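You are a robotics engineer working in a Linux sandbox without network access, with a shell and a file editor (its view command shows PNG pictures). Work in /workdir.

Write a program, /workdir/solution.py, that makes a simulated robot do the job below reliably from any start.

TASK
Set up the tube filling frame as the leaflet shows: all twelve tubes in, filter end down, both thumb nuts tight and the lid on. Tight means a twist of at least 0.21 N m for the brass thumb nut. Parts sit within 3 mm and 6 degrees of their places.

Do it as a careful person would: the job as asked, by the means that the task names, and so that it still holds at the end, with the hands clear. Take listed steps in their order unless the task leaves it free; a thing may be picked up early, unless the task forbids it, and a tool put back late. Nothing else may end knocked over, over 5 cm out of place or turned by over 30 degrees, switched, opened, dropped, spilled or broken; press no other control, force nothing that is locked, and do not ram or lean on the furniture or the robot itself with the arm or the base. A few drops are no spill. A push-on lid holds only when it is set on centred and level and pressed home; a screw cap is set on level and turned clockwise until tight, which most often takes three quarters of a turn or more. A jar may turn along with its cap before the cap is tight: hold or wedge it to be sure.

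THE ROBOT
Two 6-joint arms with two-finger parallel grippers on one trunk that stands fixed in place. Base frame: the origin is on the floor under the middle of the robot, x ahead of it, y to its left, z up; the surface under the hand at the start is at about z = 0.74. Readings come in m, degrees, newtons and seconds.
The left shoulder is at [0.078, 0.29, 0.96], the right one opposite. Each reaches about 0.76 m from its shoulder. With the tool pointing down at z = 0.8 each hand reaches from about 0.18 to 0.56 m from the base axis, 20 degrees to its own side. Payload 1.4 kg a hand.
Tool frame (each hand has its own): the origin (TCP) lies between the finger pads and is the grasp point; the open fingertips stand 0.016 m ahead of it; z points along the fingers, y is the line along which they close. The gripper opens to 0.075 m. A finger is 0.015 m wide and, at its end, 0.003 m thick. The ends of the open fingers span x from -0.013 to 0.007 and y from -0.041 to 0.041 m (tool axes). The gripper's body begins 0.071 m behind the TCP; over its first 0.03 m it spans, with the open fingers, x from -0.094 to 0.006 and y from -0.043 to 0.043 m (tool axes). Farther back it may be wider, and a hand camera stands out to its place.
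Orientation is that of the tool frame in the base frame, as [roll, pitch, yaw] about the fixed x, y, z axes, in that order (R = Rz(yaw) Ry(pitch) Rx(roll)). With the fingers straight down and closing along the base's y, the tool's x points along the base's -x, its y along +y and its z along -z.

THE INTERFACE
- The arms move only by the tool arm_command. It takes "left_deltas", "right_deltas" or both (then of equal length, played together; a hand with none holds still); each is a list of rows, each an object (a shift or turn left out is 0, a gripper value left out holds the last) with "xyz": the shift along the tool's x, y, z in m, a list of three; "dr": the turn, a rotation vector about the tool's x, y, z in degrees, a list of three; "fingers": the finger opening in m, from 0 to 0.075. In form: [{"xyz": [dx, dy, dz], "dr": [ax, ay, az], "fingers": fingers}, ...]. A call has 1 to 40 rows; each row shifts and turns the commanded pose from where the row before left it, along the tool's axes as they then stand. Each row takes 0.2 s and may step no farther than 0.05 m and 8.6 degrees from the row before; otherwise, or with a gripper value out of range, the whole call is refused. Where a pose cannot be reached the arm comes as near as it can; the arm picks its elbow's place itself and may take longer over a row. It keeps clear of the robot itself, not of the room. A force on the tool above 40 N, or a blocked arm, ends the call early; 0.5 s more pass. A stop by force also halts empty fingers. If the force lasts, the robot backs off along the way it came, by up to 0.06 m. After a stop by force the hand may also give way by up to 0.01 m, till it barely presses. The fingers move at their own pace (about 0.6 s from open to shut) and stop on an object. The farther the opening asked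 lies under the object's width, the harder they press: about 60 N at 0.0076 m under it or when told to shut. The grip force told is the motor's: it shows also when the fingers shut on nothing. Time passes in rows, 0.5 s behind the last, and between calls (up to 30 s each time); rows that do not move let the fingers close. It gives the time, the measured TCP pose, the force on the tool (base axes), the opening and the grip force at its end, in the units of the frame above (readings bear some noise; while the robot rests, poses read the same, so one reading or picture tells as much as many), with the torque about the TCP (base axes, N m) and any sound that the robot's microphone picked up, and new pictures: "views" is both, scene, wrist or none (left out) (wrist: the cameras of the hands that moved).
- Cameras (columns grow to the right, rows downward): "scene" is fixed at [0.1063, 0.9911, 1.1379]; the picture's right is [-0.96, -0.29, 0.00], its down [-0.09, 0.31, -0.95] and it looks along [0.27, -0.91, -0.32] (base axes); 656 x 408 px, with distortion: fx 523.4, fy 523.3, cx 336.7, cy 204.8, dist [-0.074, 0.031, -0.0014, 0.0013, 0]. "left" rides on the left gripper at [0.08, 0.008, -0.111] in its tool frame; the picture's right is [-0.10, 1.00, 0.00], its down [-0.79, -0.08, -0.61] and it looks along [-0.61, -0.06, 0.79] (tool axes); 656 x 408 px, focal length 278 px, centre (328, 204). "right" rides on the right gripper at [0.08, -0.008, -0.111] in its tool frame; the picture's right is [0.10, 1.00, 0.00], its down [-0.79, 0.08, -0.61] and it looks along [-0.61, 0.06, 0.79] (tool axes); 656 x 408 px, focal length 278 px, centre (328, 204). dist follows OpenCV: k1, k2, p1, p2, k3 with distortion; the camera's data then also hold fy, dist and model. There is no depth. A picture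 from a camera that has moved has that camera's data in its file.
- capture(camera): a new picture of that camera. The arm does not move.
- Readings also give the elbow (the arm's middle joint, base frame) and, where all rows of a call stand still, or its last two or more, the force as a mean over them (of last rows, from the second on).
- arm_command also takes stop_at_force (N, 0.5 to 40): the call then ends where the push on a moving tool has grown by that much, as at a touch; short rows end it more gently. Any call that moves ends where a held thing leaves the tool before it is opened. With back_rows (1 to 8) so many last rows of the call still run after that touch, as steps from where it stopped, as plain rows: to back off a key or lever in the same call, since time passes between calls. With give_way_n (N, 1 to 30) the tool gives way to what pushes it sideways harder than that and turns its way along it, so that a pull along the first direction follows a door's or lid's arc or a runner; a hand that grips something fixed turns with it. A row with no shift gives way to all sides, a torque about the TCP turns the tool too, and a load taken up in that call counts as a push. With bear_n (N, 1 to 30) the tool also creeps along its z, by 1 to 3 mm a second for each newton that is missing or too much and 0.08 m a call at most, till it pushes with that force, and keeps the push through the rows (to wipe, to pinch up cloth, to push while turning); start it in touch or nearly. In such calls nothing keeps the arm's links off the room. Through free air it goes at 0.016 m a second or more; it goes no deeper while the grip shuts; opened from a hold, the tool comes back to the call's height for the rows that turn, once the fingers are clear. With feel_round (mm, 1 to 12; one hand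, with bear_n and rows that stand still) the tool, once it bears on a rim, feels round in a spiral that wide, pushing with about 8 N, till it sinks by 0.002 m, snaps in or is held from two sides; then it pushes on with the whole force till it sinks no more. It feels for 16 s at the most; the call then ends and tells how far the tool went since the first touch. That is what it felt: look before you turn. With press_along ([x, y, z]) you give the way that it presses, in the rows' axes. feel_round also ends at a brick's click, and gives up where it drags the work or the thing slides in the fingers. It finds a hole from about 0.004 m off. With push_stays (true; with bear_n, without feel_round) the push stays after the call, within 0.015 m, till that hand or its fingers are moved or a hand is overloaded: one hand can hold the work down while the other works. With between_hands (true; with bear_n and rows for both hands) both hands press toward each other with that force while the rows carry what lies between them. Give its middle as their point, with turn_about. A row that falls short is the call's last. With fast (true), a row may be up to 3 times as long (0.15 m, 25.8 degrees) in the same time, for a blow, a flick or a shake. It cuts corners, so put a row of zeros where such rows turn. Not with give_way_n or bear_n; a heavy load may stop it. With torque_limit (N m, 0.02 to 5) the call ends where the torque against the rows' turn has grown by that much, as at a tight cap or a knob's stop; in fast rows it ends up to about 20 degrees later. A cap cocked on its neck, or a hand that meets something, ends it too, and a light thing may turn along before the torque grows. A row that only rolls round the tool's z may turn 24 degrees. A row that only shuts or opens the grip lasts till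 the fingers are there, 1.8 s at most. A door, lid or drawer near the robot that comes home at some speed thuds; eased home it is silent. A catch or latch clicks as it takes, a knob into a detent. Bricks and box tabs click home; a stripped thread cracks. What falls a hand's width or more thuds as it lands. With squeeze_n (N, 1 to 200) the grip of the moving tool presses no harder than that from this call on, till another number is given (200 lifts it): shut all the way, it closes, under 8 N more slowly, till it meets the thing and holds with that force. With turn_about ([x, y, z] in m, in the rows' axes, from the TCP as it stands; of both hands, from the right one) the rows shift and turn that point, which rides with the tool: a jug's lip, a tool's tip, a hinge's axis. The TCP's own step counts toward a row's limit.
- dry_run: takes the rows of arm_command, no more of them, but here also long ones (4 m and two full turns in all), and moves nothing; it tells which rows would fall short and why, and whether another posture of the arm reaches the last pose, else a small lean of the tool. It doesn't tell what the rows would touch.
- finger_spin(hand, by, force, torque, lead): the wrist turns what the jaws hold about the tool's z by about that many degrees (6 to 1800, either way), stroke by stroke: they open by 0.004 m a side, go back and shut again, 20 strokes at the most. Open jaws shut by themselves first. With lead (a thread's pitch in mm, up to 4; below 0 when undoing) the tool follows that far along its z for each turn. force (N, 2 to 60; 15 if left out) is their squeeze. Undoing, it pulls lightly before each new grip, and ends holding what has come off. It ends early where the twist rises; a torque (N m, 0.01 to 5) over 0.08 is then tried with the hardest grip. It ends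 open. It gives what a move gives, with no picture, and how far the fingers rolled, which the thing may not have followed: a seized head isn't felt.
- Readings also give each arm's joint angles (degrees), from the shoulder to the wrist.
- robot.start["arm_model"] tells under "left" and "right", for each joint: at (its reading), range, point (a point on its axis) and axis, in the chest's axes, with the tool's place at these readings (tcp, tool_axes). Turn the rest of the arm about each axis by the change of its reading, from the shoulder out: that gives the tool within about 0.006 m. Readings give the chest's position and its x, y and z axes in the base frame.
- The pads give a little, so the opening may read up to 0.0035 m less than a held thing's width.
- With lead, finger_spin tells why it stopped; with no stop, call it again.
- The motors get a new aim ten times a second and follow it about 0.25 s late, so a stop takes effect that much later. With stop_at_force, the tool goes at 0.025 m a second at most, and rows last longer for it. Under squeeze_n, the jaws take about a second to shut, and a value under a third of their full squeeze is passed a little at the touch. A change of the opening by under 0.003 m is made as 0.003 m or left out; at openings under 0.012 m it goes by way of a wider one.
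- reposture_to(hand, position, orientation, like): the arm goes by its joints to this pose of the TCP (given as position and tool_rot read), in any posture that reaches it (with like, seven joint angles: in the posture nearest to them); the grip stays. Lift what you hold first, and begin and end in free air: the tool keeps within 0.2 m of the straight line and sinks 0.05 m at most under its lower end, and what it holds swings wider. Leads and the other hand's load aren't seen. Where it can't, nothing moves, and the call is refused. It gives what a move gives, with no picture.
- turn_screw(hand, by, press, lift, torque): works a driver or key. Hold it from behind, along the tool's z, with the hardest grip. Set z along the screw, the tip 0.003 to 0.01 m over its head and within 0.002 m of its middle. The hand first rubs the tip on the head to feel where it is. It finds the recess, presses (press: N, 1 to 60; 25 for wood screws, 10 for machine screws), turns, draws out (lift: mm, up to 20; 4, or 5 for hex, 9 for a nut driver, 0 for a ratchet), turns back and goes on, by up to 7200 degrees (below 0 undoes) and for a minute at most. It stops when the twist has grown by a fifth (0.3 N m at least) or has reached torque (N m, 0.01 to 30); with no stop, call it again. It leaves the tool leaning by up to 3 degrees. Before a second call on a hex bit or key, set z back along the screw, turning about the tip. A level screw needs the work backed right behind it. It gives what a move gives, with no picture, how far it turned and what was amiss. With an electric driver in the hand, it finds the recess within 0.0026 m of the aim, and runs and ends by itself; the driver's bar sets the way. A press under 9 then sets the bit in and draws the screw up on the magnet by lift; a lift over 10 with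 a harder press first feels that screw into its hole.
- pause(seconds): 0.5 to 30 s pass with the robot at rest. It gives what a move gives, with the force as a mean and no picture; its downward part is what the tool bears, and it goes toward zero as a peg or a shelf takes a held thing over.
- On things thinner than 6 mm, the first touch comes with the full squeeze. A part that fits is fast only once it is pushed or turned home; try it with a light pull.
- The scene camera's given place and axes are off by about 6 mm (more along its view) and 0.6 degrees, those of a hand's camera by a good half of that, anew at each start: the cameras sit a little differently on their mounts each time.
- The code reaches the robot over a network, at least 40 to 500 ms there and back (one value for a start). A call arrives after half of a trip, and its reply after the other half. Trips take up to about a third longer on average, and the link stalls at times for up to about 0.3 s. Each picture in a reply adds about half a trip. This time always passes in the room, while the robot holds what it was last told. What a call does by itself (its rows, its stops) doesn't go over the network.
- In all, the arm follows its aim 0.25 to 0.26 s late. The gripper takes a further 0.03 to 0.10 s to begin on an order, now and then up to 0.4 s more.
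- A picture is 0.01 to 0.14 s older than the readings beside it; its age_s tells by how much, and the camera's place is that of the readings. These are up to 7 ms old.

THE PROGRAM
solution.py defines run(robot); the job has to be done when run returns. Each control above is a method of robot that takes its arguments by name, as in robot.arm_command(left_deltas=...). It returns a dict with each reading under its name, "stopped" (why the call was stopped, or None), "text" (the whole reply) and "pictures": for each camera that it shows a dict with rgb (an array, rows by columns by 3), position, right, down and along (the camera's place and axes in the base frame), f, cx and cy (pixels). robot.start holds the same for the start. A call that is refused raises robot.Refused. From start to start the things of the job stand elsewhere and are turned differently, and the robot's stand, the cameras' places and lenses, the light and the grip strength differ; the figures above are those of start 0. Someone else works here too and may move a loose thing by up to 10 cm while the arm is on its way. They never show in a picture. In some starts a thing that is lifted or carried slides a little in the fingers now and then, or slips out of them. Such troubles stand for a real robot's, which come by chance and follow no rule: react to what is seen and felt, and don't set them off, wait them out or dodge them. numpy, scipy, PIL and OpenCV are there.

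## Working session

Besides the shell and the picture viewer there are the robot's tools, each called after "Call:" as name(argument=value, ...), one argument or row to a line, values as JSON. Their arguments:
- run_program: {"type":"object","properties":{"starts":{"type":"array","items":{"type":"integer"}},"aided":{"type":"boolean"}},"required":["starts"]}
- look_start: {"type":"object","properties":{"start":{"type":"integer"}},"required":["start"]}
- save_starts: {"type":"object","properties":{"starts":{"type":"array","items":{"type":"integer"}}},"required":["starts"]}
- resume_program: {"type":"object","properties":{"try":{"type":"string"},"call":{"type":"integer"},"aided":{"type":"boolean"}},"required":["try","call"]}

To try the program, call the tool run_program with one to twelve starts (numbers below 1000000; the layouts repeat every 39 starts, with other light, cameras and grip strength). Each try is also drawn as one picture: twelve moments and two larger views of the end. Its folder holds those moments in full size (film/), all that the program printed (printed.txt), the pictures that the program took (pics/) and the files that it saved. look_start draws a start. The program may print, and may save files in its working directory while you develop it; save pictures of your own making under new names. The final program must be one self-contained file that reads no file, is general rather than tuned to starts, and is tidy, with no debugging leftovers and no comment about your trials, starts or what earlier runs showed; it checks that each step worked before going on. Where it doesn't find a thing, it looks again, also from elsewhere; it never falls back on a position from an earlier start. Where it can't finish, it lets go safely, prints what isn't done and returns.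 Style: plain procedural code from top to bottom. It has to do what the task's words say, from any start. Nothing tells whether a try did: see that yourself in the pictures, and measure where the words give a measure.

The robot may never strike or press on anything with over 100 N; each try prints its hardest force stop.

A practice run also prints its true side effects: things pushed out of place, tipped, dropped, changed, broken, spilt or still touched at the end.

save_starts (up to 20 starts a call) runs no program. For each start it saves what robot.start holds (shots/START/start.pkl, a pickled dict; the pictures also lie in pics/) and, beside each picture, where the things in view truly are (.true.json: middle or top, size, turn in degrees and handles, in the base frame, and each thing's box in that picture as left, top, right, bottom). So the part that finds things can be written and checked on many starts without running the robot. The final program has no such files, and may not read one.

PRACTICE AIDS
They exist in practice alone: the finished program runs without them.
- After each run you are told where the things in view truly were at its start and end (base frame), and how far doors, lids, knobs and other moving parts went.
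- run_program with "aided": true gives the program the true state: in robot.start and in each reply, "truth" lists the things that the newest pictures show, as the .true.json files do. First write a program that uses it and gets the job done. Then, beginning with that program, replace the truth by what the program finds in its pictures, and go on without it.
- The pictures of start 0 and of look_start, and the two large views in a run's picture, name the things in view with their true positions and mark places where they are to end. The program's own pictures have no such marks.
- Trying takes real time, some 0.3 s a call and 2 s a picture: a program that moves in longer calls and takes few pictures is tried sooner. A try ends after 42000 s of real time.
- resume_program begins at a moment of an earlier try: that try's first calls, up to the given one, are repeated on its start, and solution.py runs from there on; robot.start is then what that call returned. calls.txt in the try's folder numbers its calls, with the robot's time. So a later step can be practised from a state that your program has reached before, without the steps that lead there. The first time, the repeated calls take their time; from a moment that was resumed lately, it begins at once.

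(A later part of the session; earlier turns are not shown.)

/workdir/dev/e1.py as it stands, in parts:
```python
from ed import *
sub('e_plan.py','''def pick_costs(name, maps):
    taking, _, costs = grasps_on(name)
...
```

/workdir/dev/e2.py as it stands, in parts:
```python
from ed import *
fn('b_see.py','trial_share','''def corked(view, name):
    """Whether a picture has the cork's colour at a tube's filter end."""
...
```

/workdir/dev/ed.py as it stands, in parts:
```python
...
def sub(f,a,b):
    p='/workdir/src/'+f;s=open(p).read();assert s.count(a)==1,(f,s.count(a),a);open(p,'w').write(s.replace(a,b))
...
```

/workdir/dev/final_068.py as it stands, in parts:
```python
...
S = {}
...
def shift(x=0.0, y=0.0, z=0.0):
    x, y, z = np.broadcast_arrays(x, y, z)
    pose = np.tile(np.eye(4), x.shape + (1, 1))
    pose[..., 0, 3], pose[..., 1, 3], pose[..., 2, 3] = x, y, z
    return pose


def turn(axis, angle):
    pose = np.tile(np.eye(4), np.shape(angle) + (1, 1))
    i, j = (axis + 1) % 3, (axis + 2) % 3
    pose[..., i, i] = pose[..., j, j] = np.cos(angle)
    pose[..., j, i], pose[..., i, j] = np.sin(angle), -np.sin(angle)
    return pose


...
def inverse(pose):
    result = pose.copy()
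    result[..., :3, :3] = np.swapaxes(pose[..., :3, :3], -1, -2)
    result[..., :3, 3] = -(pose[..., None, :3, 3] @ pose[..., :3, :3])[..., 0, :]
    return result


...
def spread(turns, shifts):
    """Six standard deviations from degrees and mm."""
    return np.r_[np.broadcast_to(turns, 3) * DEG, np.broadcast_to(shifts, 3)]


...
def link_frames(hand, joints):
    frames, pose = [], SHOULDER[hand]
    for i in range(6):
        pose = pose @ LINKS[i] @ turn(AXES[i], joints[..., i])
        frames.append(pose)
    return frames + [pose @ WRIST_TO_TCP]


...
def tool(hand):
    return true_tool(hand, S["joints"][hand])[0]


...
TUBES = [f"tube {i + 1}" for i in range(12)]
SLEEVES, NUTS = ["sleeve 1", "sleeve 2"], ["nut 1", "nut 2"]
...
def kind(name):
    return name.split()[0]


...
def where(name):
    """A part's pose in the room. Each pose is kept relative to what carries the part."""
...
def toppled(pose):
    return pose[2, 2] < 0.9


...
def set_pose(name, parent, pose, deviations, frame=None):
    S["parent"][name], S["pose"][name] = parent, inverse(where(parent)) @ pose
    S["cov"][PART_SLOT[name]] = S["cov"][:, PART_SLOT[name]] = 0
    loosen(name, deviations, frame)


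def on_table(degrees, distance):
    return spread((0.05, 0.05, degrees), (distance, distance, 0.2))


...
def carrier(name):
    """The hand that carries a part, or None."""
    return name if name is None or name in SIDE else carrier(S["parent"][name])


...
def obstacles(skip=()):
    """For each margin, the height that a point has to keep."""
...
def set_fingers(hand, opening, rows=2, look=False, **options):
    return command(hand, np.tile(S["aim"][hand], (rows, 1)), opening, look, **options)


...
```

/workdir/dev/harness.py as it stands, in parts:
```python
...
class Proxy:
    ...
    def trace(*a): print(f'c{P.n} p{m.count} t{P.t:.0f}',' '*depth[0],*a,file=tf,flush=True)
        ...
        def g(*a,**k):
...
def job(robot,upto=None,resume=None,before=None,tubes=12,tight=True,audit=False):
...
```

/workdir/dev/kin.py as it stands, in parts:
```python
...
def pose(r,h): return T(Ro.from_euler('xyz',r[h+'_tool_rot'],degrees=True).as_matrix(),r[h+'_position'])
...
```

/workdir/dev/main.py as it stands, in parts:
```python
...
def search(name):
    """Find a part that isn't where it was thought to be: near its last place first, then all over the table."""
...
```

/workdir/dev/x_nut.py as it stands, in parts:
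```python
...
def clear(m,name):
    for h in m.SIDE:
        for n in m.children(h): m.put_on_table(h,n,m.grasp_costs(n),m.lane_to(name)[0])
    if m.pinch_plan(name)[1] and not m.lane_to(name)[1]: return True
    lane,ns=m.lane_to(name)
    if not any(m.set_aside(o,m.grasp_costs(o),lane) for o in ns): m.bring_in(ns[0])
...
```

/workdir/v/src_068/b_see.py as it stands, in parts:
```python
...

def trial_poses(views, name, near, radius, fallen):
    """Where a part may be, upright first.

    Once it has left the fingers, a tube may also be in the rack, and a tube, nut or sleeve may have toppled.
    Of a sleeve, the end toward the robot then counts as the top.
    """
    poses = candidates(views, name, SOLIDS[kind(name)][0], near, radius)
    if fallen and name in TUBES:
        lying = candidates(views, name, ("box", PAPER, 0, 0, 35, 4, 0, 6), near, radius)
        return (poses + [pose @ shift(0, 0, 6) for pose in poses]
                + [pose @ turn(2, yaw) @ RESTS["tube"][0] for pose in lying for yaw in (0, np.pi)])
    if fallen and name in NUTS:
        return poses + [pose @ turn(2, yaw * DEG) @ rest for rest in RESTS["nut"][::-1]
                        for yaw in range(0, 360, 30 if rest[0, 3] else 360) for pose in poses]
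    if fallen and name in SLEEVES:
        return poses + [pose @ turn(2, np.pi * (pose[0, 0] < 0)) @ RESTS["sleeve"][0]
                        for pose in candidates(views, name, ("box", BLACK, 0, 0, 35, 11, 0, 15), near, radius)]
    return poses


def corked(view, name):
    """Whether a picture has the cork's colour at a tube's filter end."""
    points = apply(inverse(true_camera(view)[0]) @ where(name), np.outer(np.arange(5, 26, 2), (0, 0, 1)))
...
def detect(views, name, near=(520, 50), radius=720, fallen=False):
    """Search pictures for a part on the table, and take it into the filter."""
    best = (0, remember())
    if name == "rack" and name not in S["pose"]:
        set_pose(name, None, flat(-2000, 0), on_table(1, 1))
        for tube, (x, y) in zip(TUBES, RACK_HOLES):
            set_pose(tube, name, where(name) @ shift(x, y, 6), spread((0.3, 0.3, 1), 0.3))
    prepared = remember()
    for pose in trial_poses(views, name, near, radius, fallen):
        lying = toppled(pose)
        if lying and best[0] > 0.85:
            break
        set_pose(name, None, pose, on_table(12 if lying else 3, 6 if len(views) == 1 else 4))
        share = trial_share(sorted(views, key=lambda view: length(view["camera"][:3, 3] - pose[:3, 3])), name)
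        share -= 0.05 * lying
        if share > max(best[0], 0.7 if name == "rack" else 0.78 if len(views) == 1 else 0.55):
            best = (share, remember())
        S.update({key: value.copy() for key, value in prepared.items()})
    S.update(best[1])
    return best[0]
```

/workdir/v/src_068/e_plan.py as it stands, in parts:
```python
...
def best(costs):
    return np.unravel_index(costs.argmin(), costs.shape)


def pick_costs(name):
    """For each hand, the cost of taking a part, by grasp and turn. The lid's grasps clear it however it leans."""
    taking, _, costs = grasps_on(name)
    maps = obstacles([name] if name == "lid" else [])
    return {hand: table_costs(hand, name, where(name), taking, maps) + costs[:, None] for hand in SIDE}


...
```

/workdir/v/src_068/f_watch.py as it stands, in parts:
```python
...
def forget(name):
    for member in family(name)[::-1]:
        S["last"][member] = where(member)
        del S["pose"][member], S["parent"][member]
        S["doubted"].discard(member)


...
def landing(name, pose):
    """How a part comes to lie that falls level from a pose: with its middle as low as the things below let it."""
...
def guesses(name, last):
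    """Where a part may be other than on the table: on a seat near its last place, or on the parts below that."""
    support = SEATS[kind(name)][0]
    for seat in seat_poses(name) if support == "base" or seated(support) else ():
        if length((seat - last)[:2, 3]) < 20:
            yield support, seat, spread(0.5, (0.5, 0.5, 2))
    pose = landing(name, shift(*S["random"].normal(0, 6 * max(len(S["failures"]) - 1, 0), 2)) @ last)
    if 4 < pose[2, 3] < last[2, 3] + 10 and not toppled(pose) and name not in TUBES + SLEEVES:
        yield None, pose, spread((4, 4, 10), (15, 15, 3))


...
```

View /workdir/v/m.png

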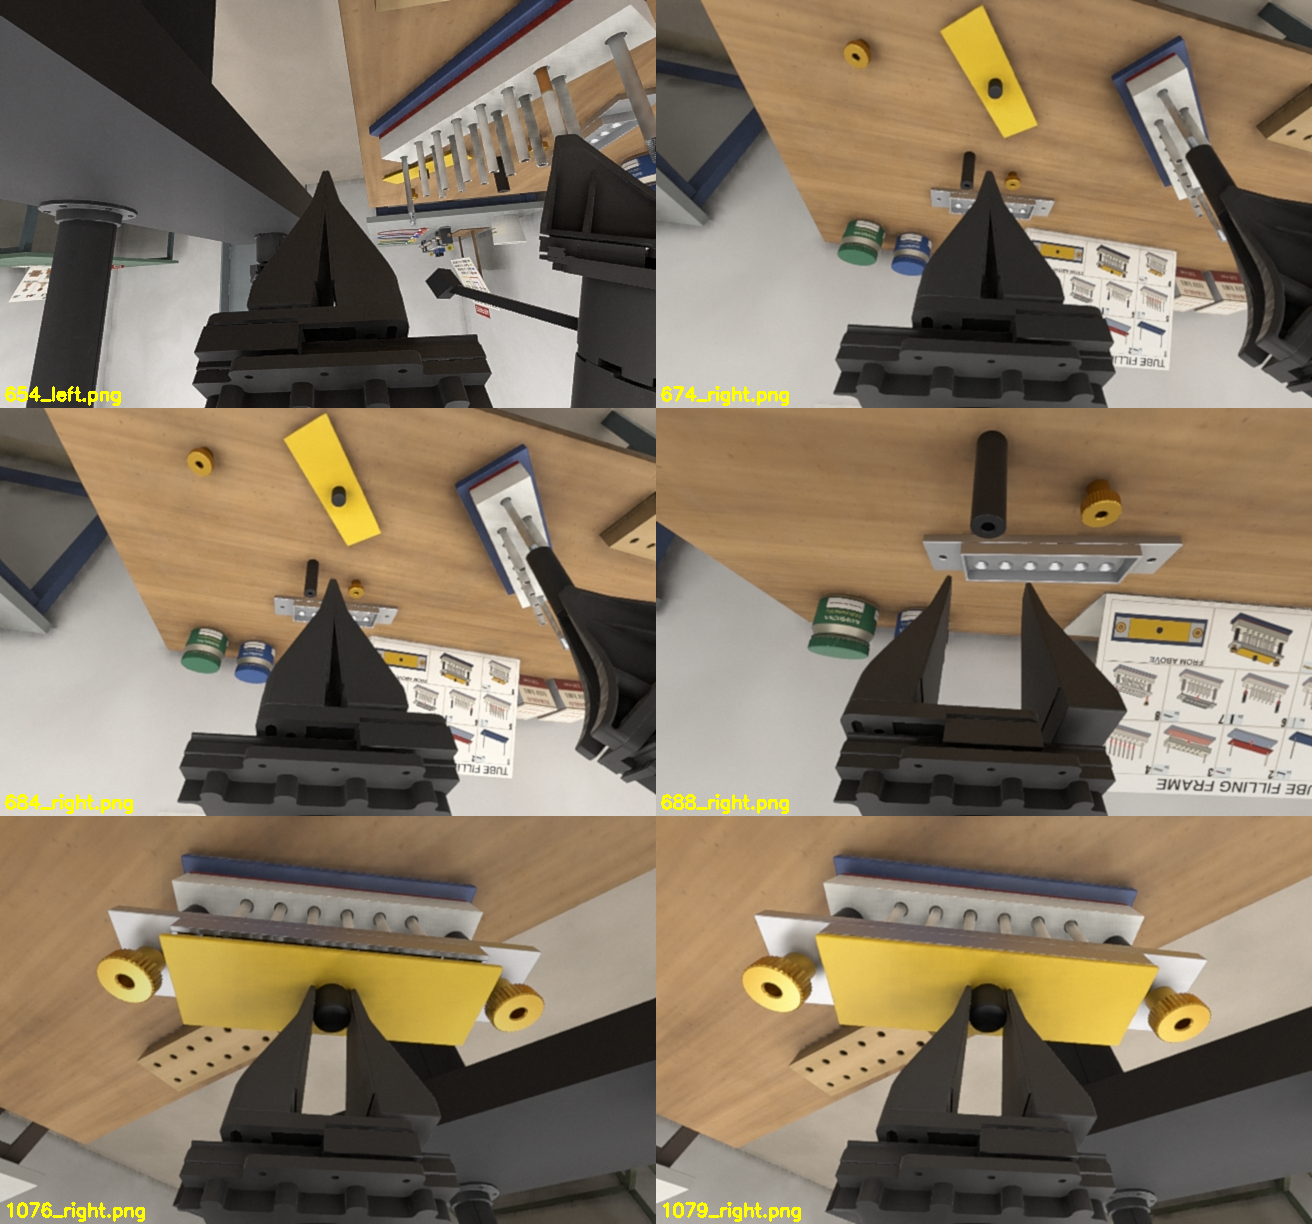

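```bash
cd /workdir/dev; export PYTHONPATH=.:$PYTHONPATH; ls ../runs/068_start1342/pics/*.png | xargs -n1 basename | sort -n | head -42 | tr '\n' ' '; sed -n 36,60p ../runs/068_start1342/calls.txt | tr '\n' ';'
```

```text
000_left.png 000_right.png 000_scene.png 001_left.png 003_right.png 006_left.png 008_left.png 009_left.png 011_left.png 012_left.png 014_left.png 017_right.png 018_right.png 020_right.png 021_right.png 023_right.png 024_right.png 027_left.png 051_left.png 052_left.png 059_left.png 062_left.png 064_left.png 065_left.png 066_left.png 068_left.png 069_left.png 070_left.png 072_left.png 073_left.png 075_left.png 076_left.png 077_left.png 079_left.png 080_left.png 084_left.png 085_left.png 086_left.png 087_left.png 089_left.png 090_left.png 091_left.png 36 115.4 s arm_command;37 122.1 s arm_command;38 125.0 s arm_command;39 127.0 s arm_command;40 129.1 s arm_command;41 130.7 s arm_command;42 133.2 s arm_command;43 134.3 s arm_command;44 135.3 s arm_command;45 139.1 s arm_command;46 142.1 s arm_command;47 145.3 s arm_command;48 147.8 s arm_command;49 150.8 s arm_command;50 154.0 s arm_command;51 158.1 s arm_command;52 162.6 s arm_command;53 167.0 s arm_command;54 170.9 s arm_command;55 175.6 s arm_command;56 180.1 s arm_command;57 185.4 s arm_command;58 189.2 s arm_command;59 191.3 s arm_command;60 192.3 s arm_command;
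```

View /workdir/runs/068_start1342/film.png

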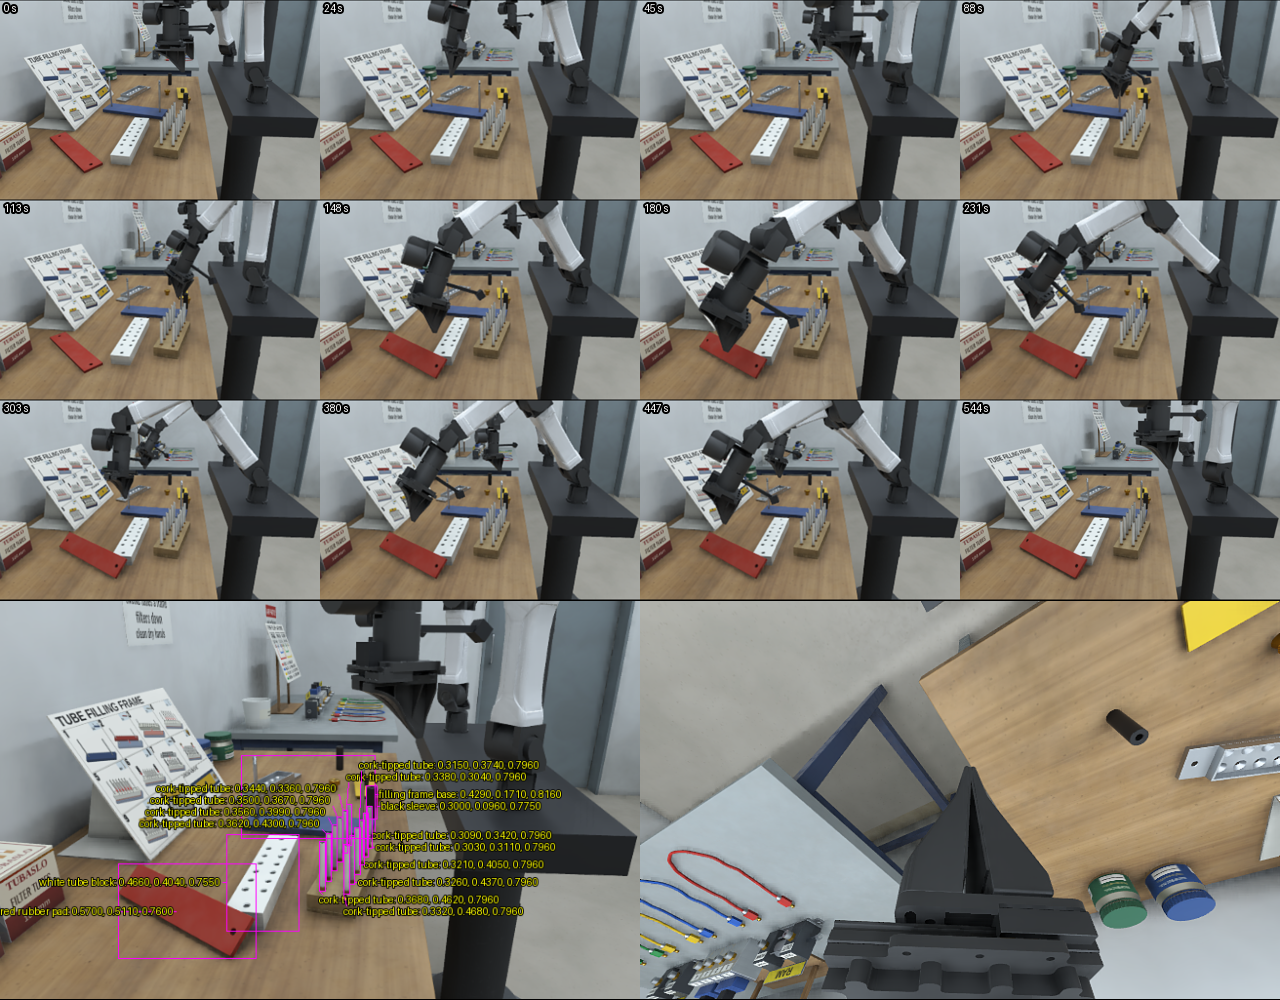

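```bash
cd /workdir/runs; python3 - <<'E'
import glob,re,os
for d in sorted(glob.glob('0[4-6]*_start*')):
    n=int(d[:3])
    if n<44 or n in (51,52,53,54,57,59,60,61,63,64,66,67) or not os.path.exists(d+'/trace.txt'): continue
    L=open(d+'/trace.txt').read().split('\n')
    for i,l in enumerate(L):
        if 'PRINT' in l and ('the he' in l or 'slipped' in l):
            pk=[x for x in L[:i] if ' pick ' in x][-1];hp=[x for x in L[:i] if ' held ' in x]
            act=[x for x in L[:i] if re.search(r' (pick|put_in_frame|put_on_table|thread) ',x)][-1]
            nxt=[re.sub(r'^\S+ \S+ \S+ +','',x)[:42] for x in L[i+1:i+90] if re.search(r'PRINT| pick |detect| = 0\.',x)][:4]
            print(d,re.sub(r'^\S+ \S+ \S+ +','',act)[:28],'|',re.search(r'row \d+',l) and re.search(r'row \d+',l)[0],'|',' / '.join(nxt)[:130])
E
```

```text
045_start250 pick left lid (<0,2,28>,<0,2 | row 5 | detect (,) lid [ 306.6 -102.4] 170 () / pick left lid (<0,2,28>,<0,2,28>)
045_start256 pick left pad (<60,-0,19>,<6 | row 5 | detect (,) pad [600.8 429.3] 170 () / = 0.99 / pick left pad (<-60,0,19>,<-60,0,19>) / pick left block (<28,-0,23>,<28,-0,23>)
047_start313 pick left pad (<-62,0,19>,<- | row 7 | detect (,) pad [582.3 195.7] 170 () / = 0.99 / pick left pad (<-34,0,19>,<-34,0,19>) / pick left block (<2,0,22>,<2,0,22>)
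048_start336 pick left pad (<-59,0,18>,<- | row 5 | detect (,) pad [586.2 369.8] 170 () / = 0.97 / pick left pad (<59,-0,18>,<59,-0,18>) / pick left block (<2,0,22>,<2,0,22>)
050_start1016 pick left block (<2,0,22>,<2 | row 5 | detect (,) block [384.9 652.1] 170 () / = 0.95 / pick left block (<-2,0,22>,<-2,0,22>) / pick left tube 2 (<0,2,89>,<0,2,89>)
055_start1057 put_in_frame left pad | row 9 | detect (,) pad [560.5 142.7] 170 / = 0.76 / pick left pad (<2,0,18>,<2,0,18>) / PRINT Trying again: stopped in row 4 (left
055_start1057 pick left pad (<2,0,18>,<2,0 | row 4 | detect (,) pad [518.4 106.9] 170 / = 0.79 / pick left pad (<2,0,18>,<2,0,18>) / detect ({}) pad [523.5 100.3] 130
055_start1090 pick left block (<27,-0,23>, | row 5 | detect (,) block [535.2 508.6] 170 / = 0.96 / pick left block (<27,-0,23>,<27,-0,23>) / pick left tube 12 (<1,3,89>,<1,3,89>)
058_start1152 put_on_table left sleeve 2 { | row 8 | detect (,) sleeve 2 [296.4 -53.7] 170 / = 0.68 / pick left pad (<2,0,18>,<2,0,18>) / pick left block (<-2,0,22>,<-2,0,22>)
058_start1152 pick left block (<-2,0,22>,< | row 5 | detect (,) block [465.5 449.4] 170 / pick left block (<2,0,22>,<2,0,22>) / pick left tube 2 (<2,0,89>,<2,0,89>) / pick left tube 4
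062_start1202 pick left block (<-26,0,23>, | row 1 | detect (,) block [575.4 333.9] 170 / pick left block (<26,-0,23>,<26,-0,23>) / pick left tube 12 (<0,2,89>,<0,2,89>) / pick left t
062_start1203 put_in_frame left block | row 7 | detect (,) block [468.  463.9] 170 / = 0.88 / pick left block (<1,0,23>,<1,0,23>) / pick left tube 10 (<0,2,89>,<0,2,89>)
062_start1228 put_in_frame left nut 2 | row 4 | detect (,) nut 2 [ 336.3 -171.1] 170 / = 0.83 / pick right nut 2 (<-7,-2,30>,<-7,-2,30>)
```

```bash
cd /workdir; sed -n 1,148p src/d_move.py
```

```text
# ---------------------------------------------------------------- moving

FRICTION = np.array([0.03, 0.22, 0.1, 0.4, 0.36, 0.45]) * DEG
STIFFNESS = np.array([80, 80, 80, 10, 10, 10])
ELBOW_SCATTER = 0.22 * DEG


def pointing(x, y, z, yaw, tilt=0, lean=0):
    """A tool pose with the fingers down, tilted away from the camera and leaning toward one finger (degrees)."""
    return shift(x, y, z) @ turn(2, yaw * DEG) @ turn(1, (180 - tilt) * DEG) @ turn(0, lean * DEG)


def control(name, **arguments):
    try:
        note_readings(getattr(S["robot"], name)(**arguments))
    except S["robot"].Refused as refusal:
        raise RuntimeError(f"the robot refuses: {refusal}") from refusal
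    return S["reply"]


def command(hand, aims, fingers=None, look=False, **options):
    """Send rows that lead the commanded pose through these joint readings."""
    for start in range(0, len(aims), 40):
        poses = link_frames(hand, np.vstack([S["aim"][hand], aims[start:start + 40]]))[6]
        steps = [to_step(step) for step in inverse(poses[:-1]) @ poses[1:]]
        rows = [dict(xyz=(step[3:] / 1000).round(7).tolist(), dr=(step[:3] / DEG).round(5).tolist()) for step in steps]
        if fingers is not None and start == 0:
            rows[0]["fingers"] = fingers / 1000
        views = "wrist" if look and start + 40 >= len(aims) else "none"
        reply = control("arm_command", **{hand + "_deltas": rows}, views=views, **options)
        S["aim"][hand] = aims[start:start + 40][-1]
        if reply["stopped"] or "out of reach" in reply["text"]:
            S["aim"][hand], S["slack"][hand], S["bias"][hand] = S["joints"][hand], np.zeros(6), np.zeros(6)
            if not reply["stopped"]:
                # as after a stop, make the commanded pose the measured one
                control("reposture_to", hand=hand, position=reply[hand + "_position"],
                        orientation=reply[hand + "_tool_rot"], like=reply[hand + "_joint angles"])
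            if reply["stopped"] or np.any(np.round(steps, 6)):
                raise RuntimeError(reply["stopped"] or "out of reach")
    return picture(hand, reply["pictures"]) if look else None


def picture(hand, pictures=()):
    if hand not in pictures:
        pictures = S["robot"].capture(camera=hand)["pictures"]
    return make_view(hand, pictures[hand])


def set_fingers(hand, opening, rows=2, look=False, **options):
    return command(hand, np.tile(S["aim"][hand], (rows, 1)), opening, look, **options)


def timed(hand, leg, speed):
    """One posture for each row of a leg, easing in and out."""
    poses = link_frames(hand, leg)[6]
    turns = np.arccos((((poses[1:, :3, :3] * poses[:-1, :3, :3]).sum((1, 2)) - 1) / 2).clip(-1, 1))
    gaps = np.maximum(length(np.diff(poses[:, :3, 3], axis=0)) / speed, turns / (min(7.5, 0.4 * speed) * DEG))
    gaps = np.maximum(gaps, abs(np.diff(leg, axis=0)).max(1) / (8 * DEG))
    progress = np.r_[0, np.cumsum(gaps + 1e-9)]
    for count in itertools.count(1):
        paces = np.minimum(1, np.minimum(np.arange(count) + 1, count - np.arange(count)) / 3)
        if paces.sum() >= progress[-1]:
            marks = np.cumsum(paces) / paces.sum() * progress[-1]
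            return np.array([np.interp(marks, progress, column) for column in leg.T]).T


def drive(hand, readings, bias=None, rest=1, **options):
    """Move through joint readings, the first being the present ones, aiming ahead of the joints' friction.

    The aim keeps its present offset from the readings, unless another is given for the end.
    """
    offset, slack, aims = S["aim"][hand] - S["slack"][hand] - readings[0], S["slack"][hand], []
    offsets = np.linspace(offset, offset if bias is None else bias, len(readings))
    for before, after, offset in zip(readings, readings[1:], offsets[1:]):
        slack = np.where(abs(after - before) > 0.01 * DEG, FRICTION * np.sign(after - before), slack)
        aims.append(after + offset + slack)
    S["slack"][hand] = slack
    return command(hand, np.clip(aims + aims[-1:] * rest, JOINT_LOW - 4 * DEG, JOINT_HIGH + 4 * DEG), **options)


def droop(hand, joints):
    """How far the aim has to lie beyond these readings to bear the hand's load."""
    return -gravity_torques(hand, joints, loads(hand)) / STIFFNESS


def learn_bias(hand):
    """At rest in free air, note how far the readings stay behind the aim."""
    lag = S["aim"][hand] - S["slack"][hand] - S["joints"][hand] - droop(hand, S["joints"][hand])
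    S["bias"][hand] = (S["bias"][hand] + lag.clip(-3 * DEG, 3 * DEG)) / 2


def follow(hand, legs, speeds=40, afresh=False, **options):
    """Move along legs of true joint angles at so many mm a row. Afresh, the aim sheds what a touch has added."""
    angles = np.vstack([legs[0][:1]] + [timed(hand, *each) for each in zip(legs, np.broadcast_to(speeds, len(legs)))])
    if joint_room(hand, angles).min() < min(-4 * DEG, joint_room(hand, angles[0]) - 3 * DEG):
        raise RuntimeError(f"the {hand} arm can't reach there")
    readings = np.array([readings_at(hand, each) for each in angles])
    return drive(hand, readings, S["bias"][hand] + droop(hand, readings[-1]) if afresh else None, **options)


def slide(hand, goal, speed=12, **options):
    """Move the tool straight to a pose."""
    return follow(hand, [straight(hand, tool(hand), goal)], speed, **options)


def travel(hand, goal, opening=None, look=False):
    """Move the tool to a pose by a free way, slowly near things. The fingers change their opening only in free air."""
    legs = route(hand, goal, S["opening"][hand] if opening is None else max(opening, S["opening"][hand]))
    legs = [(leg, speed) for leg, speed in zip(legs, [24] + [30 if children(hand) else 42] * (len(legs) - 2) + [16])
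            if abs(leg[-1] - leg[0]).max() > 0.02 * DEG]
    if opening is not None and abs(opening - S["opening"][hand]) > 2 and len(legs) > 1:
        follow(hand, *zip(legs.pop(0)), rest=0)
    if not legs:
        return set_fingers(hand, opening, look=look)
    view = follow(hand, *zip(*legs), True, rest=2, fingers=opening, look=look)
    learn_bias(hand)
    return view


def rise(hand, look=False):
    """Take the hand and its load up into free air."""
    if not any(ways(hand, [tool(hand)], S["opening"][hand])):
        follow(hand, [escape(hand)], 8, afresh=True)
    return travel(hand, above(hand, tool(hand), S["opening"][hand]), look=look)


def levers(hand, point):
    """How a point of the tool moves with each joint."""
    pose, jacobian = true_tool(hand, S["joints"][hand])
    twists = jacobian[:, ARM_SLOT[hand]][:, OFFSET]
    return np.cross(twists[:3].T, apply(pose, point)).T + twists[3:]


def bear(hand, force, point=(0, 0, 0)):
    """Stay in place and push with a force in N, by aiming as far beyond as the soft joints give."""
    joints = S["joints"][hand]
    bias = S["bias"][hand] + droop(hand, joints) + force @ levers(hand, point) / 1000 / STIFFNESS
    drive(hand, np.tile(joints, (6, 1)), bias)


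def touches(hand):
    return S["reply"][hand + "_contact_force"][2] > 10


def creep(hand, point, miss):
    """Shift a point of the tool a little in free air, sparing the sticky wrist joints."""
    if touches(hand):
        raise RuntimeError(f"the {hand} hand has met something")
```

```bash
cd /workdir; grep -n "^LONG_PARTS\|^MARGINS\|^PARTS\|^def on_table\|^def spread\|^def set_pose" -A3 src/*.py | cut -c1-170; cat dev/harness.py | sed -n 1,140p | cut -c1-240
```

```text
src/a_core.py:83:def spread(turns, shifts):
src/a_core.py-84-    """Six standard deviations from degrees and mm."""
src/a_core.py-85-    return np.r_[np.broadcast_to(turns, 3) * DEG, np.broadcast_to(shifts, 3)]
src/a_core.py-86-
--
src/a_core.py:236:PARTS = ["base", "pad", "lid", "block", "tray", "rack"] + NUTS + SLEEVES + TUBES
src/a_core.py-237-PART_SLOT = {name: slice(60 + 6 * i, 66 + 6 * i) for i, name in enumerate(PARTS)}
src/a_core.py:238:LONG_PARTS = ("pad", "block", "tray")
src/a_core.py-239-
src/a_core.py-240-
src/a_core.py-241-def kind(name):
--
src/a_core.py:291:def set_pose(name, parent, pose, deviations, frame=None):
src/a_core.py-292-    S["parent"][name], S["pose"][name] = parent, inverse(where(parent)) @ pose
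src/a_core.py-293-    S["cov"][PART_SLOT[name]] = S["cov"][:, PART_SLOT[name]] = 0
src/a_core.py-294-    loosen(name, deviations, frame)
--
src/a_core.py:297:def on_table(degrees, distance):
src/a_core.py-298-    return spread((0.05, 0.05, degrees), (distance, distance, 0.2))
src/a_core.py-299-
src/a_core.py-300-
--
src/c_space.py:6:MARGINS = ((4, 0.9), (12, 12), (24, 25), (56, 55))
src/c_space.py-7-SMALL_PARTS_TOP = 60
src/c_space.py-8-HAND_BALLS = np.array([(-44, 0, -120, 45), (-45, 0, -60, 68), (-12, 0, -10, 45), (45, 0, -120, 25), (88, 0, -120, 25)])
src/c_space.py-9-BALL_RADII = np.r_[[radius for _, _, radius in ARM_BALLS], HAND_BALLS[:, 3]]
"""dev wrapper: logs calls, snapshots the state at each picture, traces functions"""
import resource,pickle,shutil,time,sys,importlib.util,traceback,numpy as np,cv2,os,glob
np.set_printoptions(precision=1,suppress=True,linewidth=200)
TRUE={'filling frame base':'base','red rubber pad':'pad','white tube block':'block','black sleeve':'sleeve','cork-tipped tube':'tube','funnel tray':'tray','yellow lid':'lid','brass thumb nut':'nut','wooden tube rack':'rack'}
class Proxy:
    def __init__(s,robot,m): s.r=robot;s.m=m;s.n=0;s.start=robot.start;s.Refused=robot.Refused;s.f=open('log.pkl','wb');s.t=0
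    def __getattr__(s,k):
        def call(**a):
            r=getattr(s.r,k)(**a);s.n+=1;s.t=r.get('time_s',s.t)
            pickle.dump(dict(n=s.n,call=k,args=a,reply={x:y for x,y in r.items() if x not in('pictures','arm_model')},aim=dict(s.m.S['aim']),slack=dict(s.m.S['slack'])),s.f);s.f.flush()
            odd=[l for l in r.get('text','').split('\n') if l and not l.startswith(('left_','right_','chest','time_s','taken','truth','stops so far')) and 'joints allow' not in l and 'picture' not in l and 'camera' not in l]
            if odd: s.m.trace('  !',' | '.join(odd).replace('(the readings are from after the stop); the commanded pose is now the measured one','')[:200])
            return r
        return call
def state(m): 
    S=m.S;return {k:(S[k].astype(np.float32) if k=='cov' else S[k]) for k in S if k not in('robot','fits','ground','inland','chances','reply','views')}
def brief(a):
    if isinstance(a,np.ndarray):
        if a.shape==(4,4): return f'<{a[0,3]:.0f},{a[1,3]:.0f},{a[2,3]:.0f}>'
        return np.array2string(a,precision=1) if a.size<5 else f'#{len(a)}'
    if isinstance(a,dict): return '{}' if 'shown' not in a else ''
    if isinstance(a,(list,tuple)): return '('+','.join(brief(x) for x in a[:4])+')'
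    if callable(a): return getattr(a,'__name__','f')
    if isinstance(a,(float,np.floating)): return f'{a:.1f}'
    return str(a)
TRACED='persist draw_in pick put_in_frame put_on_table tow haul thread let_go locate confirm search tighten stroke watch_over recover grip forget detect tow_or_clear'.split()
def load(robot,src='/workdir/dev/main.py'):
    shutil.copy(src,'main_used.py');sp=importlib.util.spec_from_file_location('main','main_used.py');m=importlib.util.module_from_spec(sp);sp.loader.exec_module(m)
    P=Proxy(robot,m);tf=open('trace.txt','w');os.makedirs('snap',exist_ok=True);os.makedirs('ck',exist_ok=True);m.count=0;depth=[0]
    def trace(*a): print(f'c{P.n} p{m.count} t{P.t:.0f}',' '*depth[0],*a,file=tf,flush=True)
    m.trace=trace;mv=m.make_view
    def make_view(hand,pic):
        m.count+=1;cv2.imwrite(f'snap/{m.count:03d}.png',pic['rgb'][...,::-1])
        pickle.dump(dict(S=state(m),hand=hand,call=P.n,pic={k:v for k,v in pic.items() if k!='rgb'},truth=m.S['reply'].get('truth')),open(f'snap/{m.count:03d}.pkl','wb'))
        return mv(hand,pic)
    m.make_view=make_view;mt=m.map_table
    def map_table(v):
        mt(v);np.savez_compressed('table.npz',**{k:m.S[k].astype(np.float16) for k in('ground','inland')})
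    m.map_table=map_table
    def wrap(name):
        f=getattr(m,name)
        def g(*a,**k):
            if name=='detect' and not m.S.get('surveyed'): return f(*a,**k)
            trace(name,*[brief(x) for x in a]);depth[0]+=1
            if name=='persist': m.S['surveyed']=1;pickle.dump(dict(S=state(m),done=list(m.done)),open(f'ck/{P.n}.pkl','wb'))
            try: r=f(*a,**k)
            except RuntimeError as e:
                if not getattr(e,'told',0): trace('RAISE',str(e)[:70]);e.told=1
                raise
            finally: depth[0]-=1
            if name in('grip','haul','stroke'): h=a[0];R=m.S['reply'];trace(' =',r and (round(r[0],1),' '.join(f'{x:.2f}' for x in r[1])),f"open {m.S['opening'][h]:.1f} {'grip' if name=='grip' else 'G'} {R[h+'_finger_force']} F",R[h+'_conta
            if name=='detect': trace(' =',round(r,2))
            return r
        g.__name__=name;setattr(m,name,g)
    for n in TRACED:
        if hasattr(m,n): wrap(n)
    ob=m.observe
    def observe(v):
        r=ob(v);sh=lambda s:' '.join(sorted(n.replace(' ','').replace('tube','t').replace('sleeve','s') for n in s))
        bad=set(m.S['pose'])-v['shown']-v['hidden'];held=''
        for h in m.SIDE:
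            for n in m.children(h):
                held+=f" held {n} {'ok' if n in v['shown'] else 'hid' if n in v['hidden'] else 'BAD'} {brief(m.where(n)[:3,3])}"
        trace(' see',v['hand'][0],len(v['shown']),'bad:',sh(bad),held);return r
    m.observe=observe
    se=m.seat_errors
    def seat_errors(name,seat):
        r=se(name,seat);h=m.carrier(name);k=m.kind(name);d=m.where(name)[:3,3]-(m.where(m.SEATS[k][0])@seat)[:3,3]-(0,0,m.SEATS[k][3])
        rad=m.unit((m.where(name)-m.SHOULDER[h])[:3,3]*(1,1,0));B=np.array([rad,np.cross((0,0,1),rad),(0,0,1)])
        trace(' err',k,B@d,f'side {r[0]:.1f} top {r[1]-m.SEATS[k][3]:.1f}','F',(B@m.S['reply'][h+'_contact_force']));return r
    m.seat_errors=seat_errors
    m.done=[]
    if os.environ.get('SKIPLOST','0')=='1':
        srch=m.search
        def search(name):
            if m.kind(name)!='tube': return srch(name)
            trace('LOST',name);m.set_pose(name,'block',m.where('block')@m.shift(0,-300,-900),m.spread(.1,.1))
        m.search=search
    return m,P
def save(m,name='end.pkl'): pickle.dump(state(m),open(name,'wb'))
def restore(m,P,run,call):
    d=pickle.load(open(f'/workdir/runs/{run}/ck/{call}.pkl','rb'));m.S.clear();m.S.update(d['S']);m.S.setdefault('lead',{});m.S.setdefault('failures',[]);m.S.setdefault('posture',(None,np.zeros(6)));m.S.update(robot=P,fits={},cov=m.S['cov']
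    shutil.copy(f'/workdir/runs/{run}/table.npz','table.npz');m.S.update({k:v.astype(np.float32) for k,v in np.load('table.npz').items()})
    m.note_readings(P.start);m.done[:]=d['done'];P.n=call
def do_audit(m,name):
    m.wrap=lambda a:(a+np.pi)%(2*np.pi)-np.pi;m.joints_for=lambda h,p:m.readings_at(h,m.true_joints(h,p))
    _,hand,tools=m.stroke_plan(name);g=tools[len(tools)//2];U=lambda:m.upright(name)
    m.make_room(hand,U()@tools);m.approach(hand,name,m.inverse(m.where(name))@U()@g,39);m.come_down(hand,U()@g);m.settle(hand,U()@g,within=1.2)
    m.grip(hand,name,True);t0=m.tool(hand);c=U();out=[]
    for a in (1,2,3,4,5,6,7,8,10,12):
        m.drive(hand,np.array([m.S['joints'][hand] if a==1 else q,q:=m.joints_for(hand,c@m.turn(2,-a*m.DEG)@m.inverse(c)@t0)]),rest=2) if a==1 else m.command(hand,np.tile(m.S['aim'][hand]-q+(q:=m.joints_for(hand,c@m.turn(2,-a*m.DEG)@m.inver
        out.append(f"{np.degrees(m.wrap(m.heading(t0)-m.heading(m.tool(hand)))):.1f}:{m.S['reply'][hand+'_torque'][2]:.2f}")
    m.trace('AUDIT',f'tilt {np.degrees(np.arccos(-g[2,2])):.0f}',' '.join(out))
    m.set_fingers(hand,39,3);m.travel(hand,m.above(hand,m.tool(hand),39))
def job(robot,upto=None,resume=None,before=None,tubes=12,tight=True,audit=False):
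    m,P=load(robot)
    if resume: restore(m,P,*resume)
    else: m.begin(P)
    if upto: m.STEPS=m.STEPS[:m.STEPS.index(upto)+1]
    m.STEPS=[x for x in m.STEPS if x not in m.TUBES[tubes:] and (tight or not x.startswith('tight'))]
    m.print=lambda *a:m.trace('PRINT',' '.join(map(str,a))[:50])
    try:
        if before: before(m,P)
        if audit and 'lid' in m.STEPS:
            m.STEPS.remove('lid');m.assemble(m.done);m.STEPS.append('lid')
            try: do_audit(m,'nut 1')
            except RuntimeError as e: m.trace('AUDITFAIL',e);m.recover()
        m.assemble(m.done)
        for h in m.SIDE: m.withdraw(h)
    except RuntimeError as e: print('FAILED',e)
    except Exception: print(traceback.format_exc()[-900:])
    save(m);print('done to',m.done[-1:],P.n,'calls',round(P.t),'s',round(time.process_time()),'cpu',sum('Trying' in l for l in open('trace.txt')),'retries',resource.getrusage(0).ru_maxrss>>10,'MB')
    return m,P
```

```bash
cd /workdir/dev; export PYTHONPATH=.:$PYTHONPATH; cat > e3.py <<'E'
from ed import *
sub('b_see.py','''    Of a sleeve, the end toward the robot then counts as the top.
''','''    Of a sleeve, the end toward the robot then counts as the top. A flat part may lean on another.
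''')
sub('b_see.py','''near, radius)]
    return poses
''','''near, radius)]
    if fallen and name != "base":
        landings = [landing(name, shift(*S["random"].normal(0, 12, 2)) @ pose) for pose in poses for _ in range(6)]
        return poses + [pose for pose in landings if leaning(name, pose)]
    return poses
''')
sub('b_see.py','''def trial_poses(''','''def leaning(name, pose):
    """Whether a part at this pose rests on other parts, and so may be tilted any way."""
    return pose[2, 3] > 4 and name not in TUBES + SLEEVES and not (name in NUTS and toppled(pose))


def trial_poses(''')
sub('b_see.py','''        lying = toppled(pose)
        if lying and best[0] > 0.85:
            break
        set_pose(name, None, pose, on_table(12 if lying else 3, 6 if len(views) == 1 else 4))
''','''        lying = toppled(pose) or leaning(name, pose)
        if lying and best[0] > 0.85:
            break
        play = on_table(12 if lying else 3, 6 if len(views) == 1 else 4)
        set_pose(name, None, pose, LEANING_PLAY if leaning(name, pose) else play)
''')
sub('b_see.py','''def leaning(''','''LEANING_PLAY = spread((10, 4, 10), (14, 14, 3))


def leaning(''')
sub('f_watch.py','''    if 4 < pose[2, 3] < last[2, 3] + 10 and not toppled(pose) and name not in TUBES + SLEEVES:
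        yield None, pose, spread((4, 4, 10), (15, 15, 3))''','''    if leaning(name, pose) and pose[2, 3] < last[2, 3] + 10:
        yield None, pose, LEANING_PLAY''')
sub('e_plan.py','''by grasp and turn. The lid's grasps clear it however it leans."""''','''by grasp and turn. One that leans isn't in its own way."""''')
sub('e_plan.py','''obstacles([name] if name == "lid" else [])''','''obstacles([name] if leaning(name, where(name)) else [])''')
E
python3 e3.py; python3 -c "import build"; cat > x_slip.py <<'E'
import numpy as np,collections
def inject(m,P,kinds=('pad','block'),times=4):
    put=m.put_in_frame;cmd=m.command;count=collections.Counter();g=np.random.default_rng(int(abs(P.start['left_position'][0])*1e4));armed=[None]
    def command(hand,aims,*a,**k):
        name=armed[0]
        if name and m.carrier(name)==hand and len(aims)>8:
            armed[0]=None;Q=m.S['pose'][name];poses=m.link_frames(hand,np.array(aims))[6];poses=m.tool(hand)@m.inverse(m.link_frames(hand,m.S['aim'][hand])[6])@poses@Q
            ks=[i for i in range(2,min(len(aims),16)) if 6<m.landing(name,poses[i])[2,3]<36 and poses[i][2,3]<190]
            if not ks: m.trace('NODROP');return cmd(hand,aims,*a,**k)
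            i=ks[0] if g.random()<.5 else g.choice(ks[:3])
            cmd(hand,np.vstack([aims[:i+1],aims[i:i+1]]));m.trace('DROP',name,m.where(name)[:3,3].round());m.set_fingers(hand,75,3);m.forget(name);m.S['failures'].clear();raise RuntimeError('injected slip')
        return cmd(hand,aims,*a,**k)
    m.command=command
    def put_in_frame(hand,name):
        if m.kind(name) in kinds and count[name]<times: count[name]+=1;armed[0]=name
        try: return put(hand,name)
        finally: armed[0]=None
    m.put_in_frame=put_in_frame
E
cat > ../solution.py <<'E'
import sys;sys.path.insert(0,'/workdir/dev')
import harness,x_slip
def run(robot): harness.job(robot,before=lambda m,P:x_slip.inject(m,P,times=2),upto='block')
E
```

```text
(no output)
```

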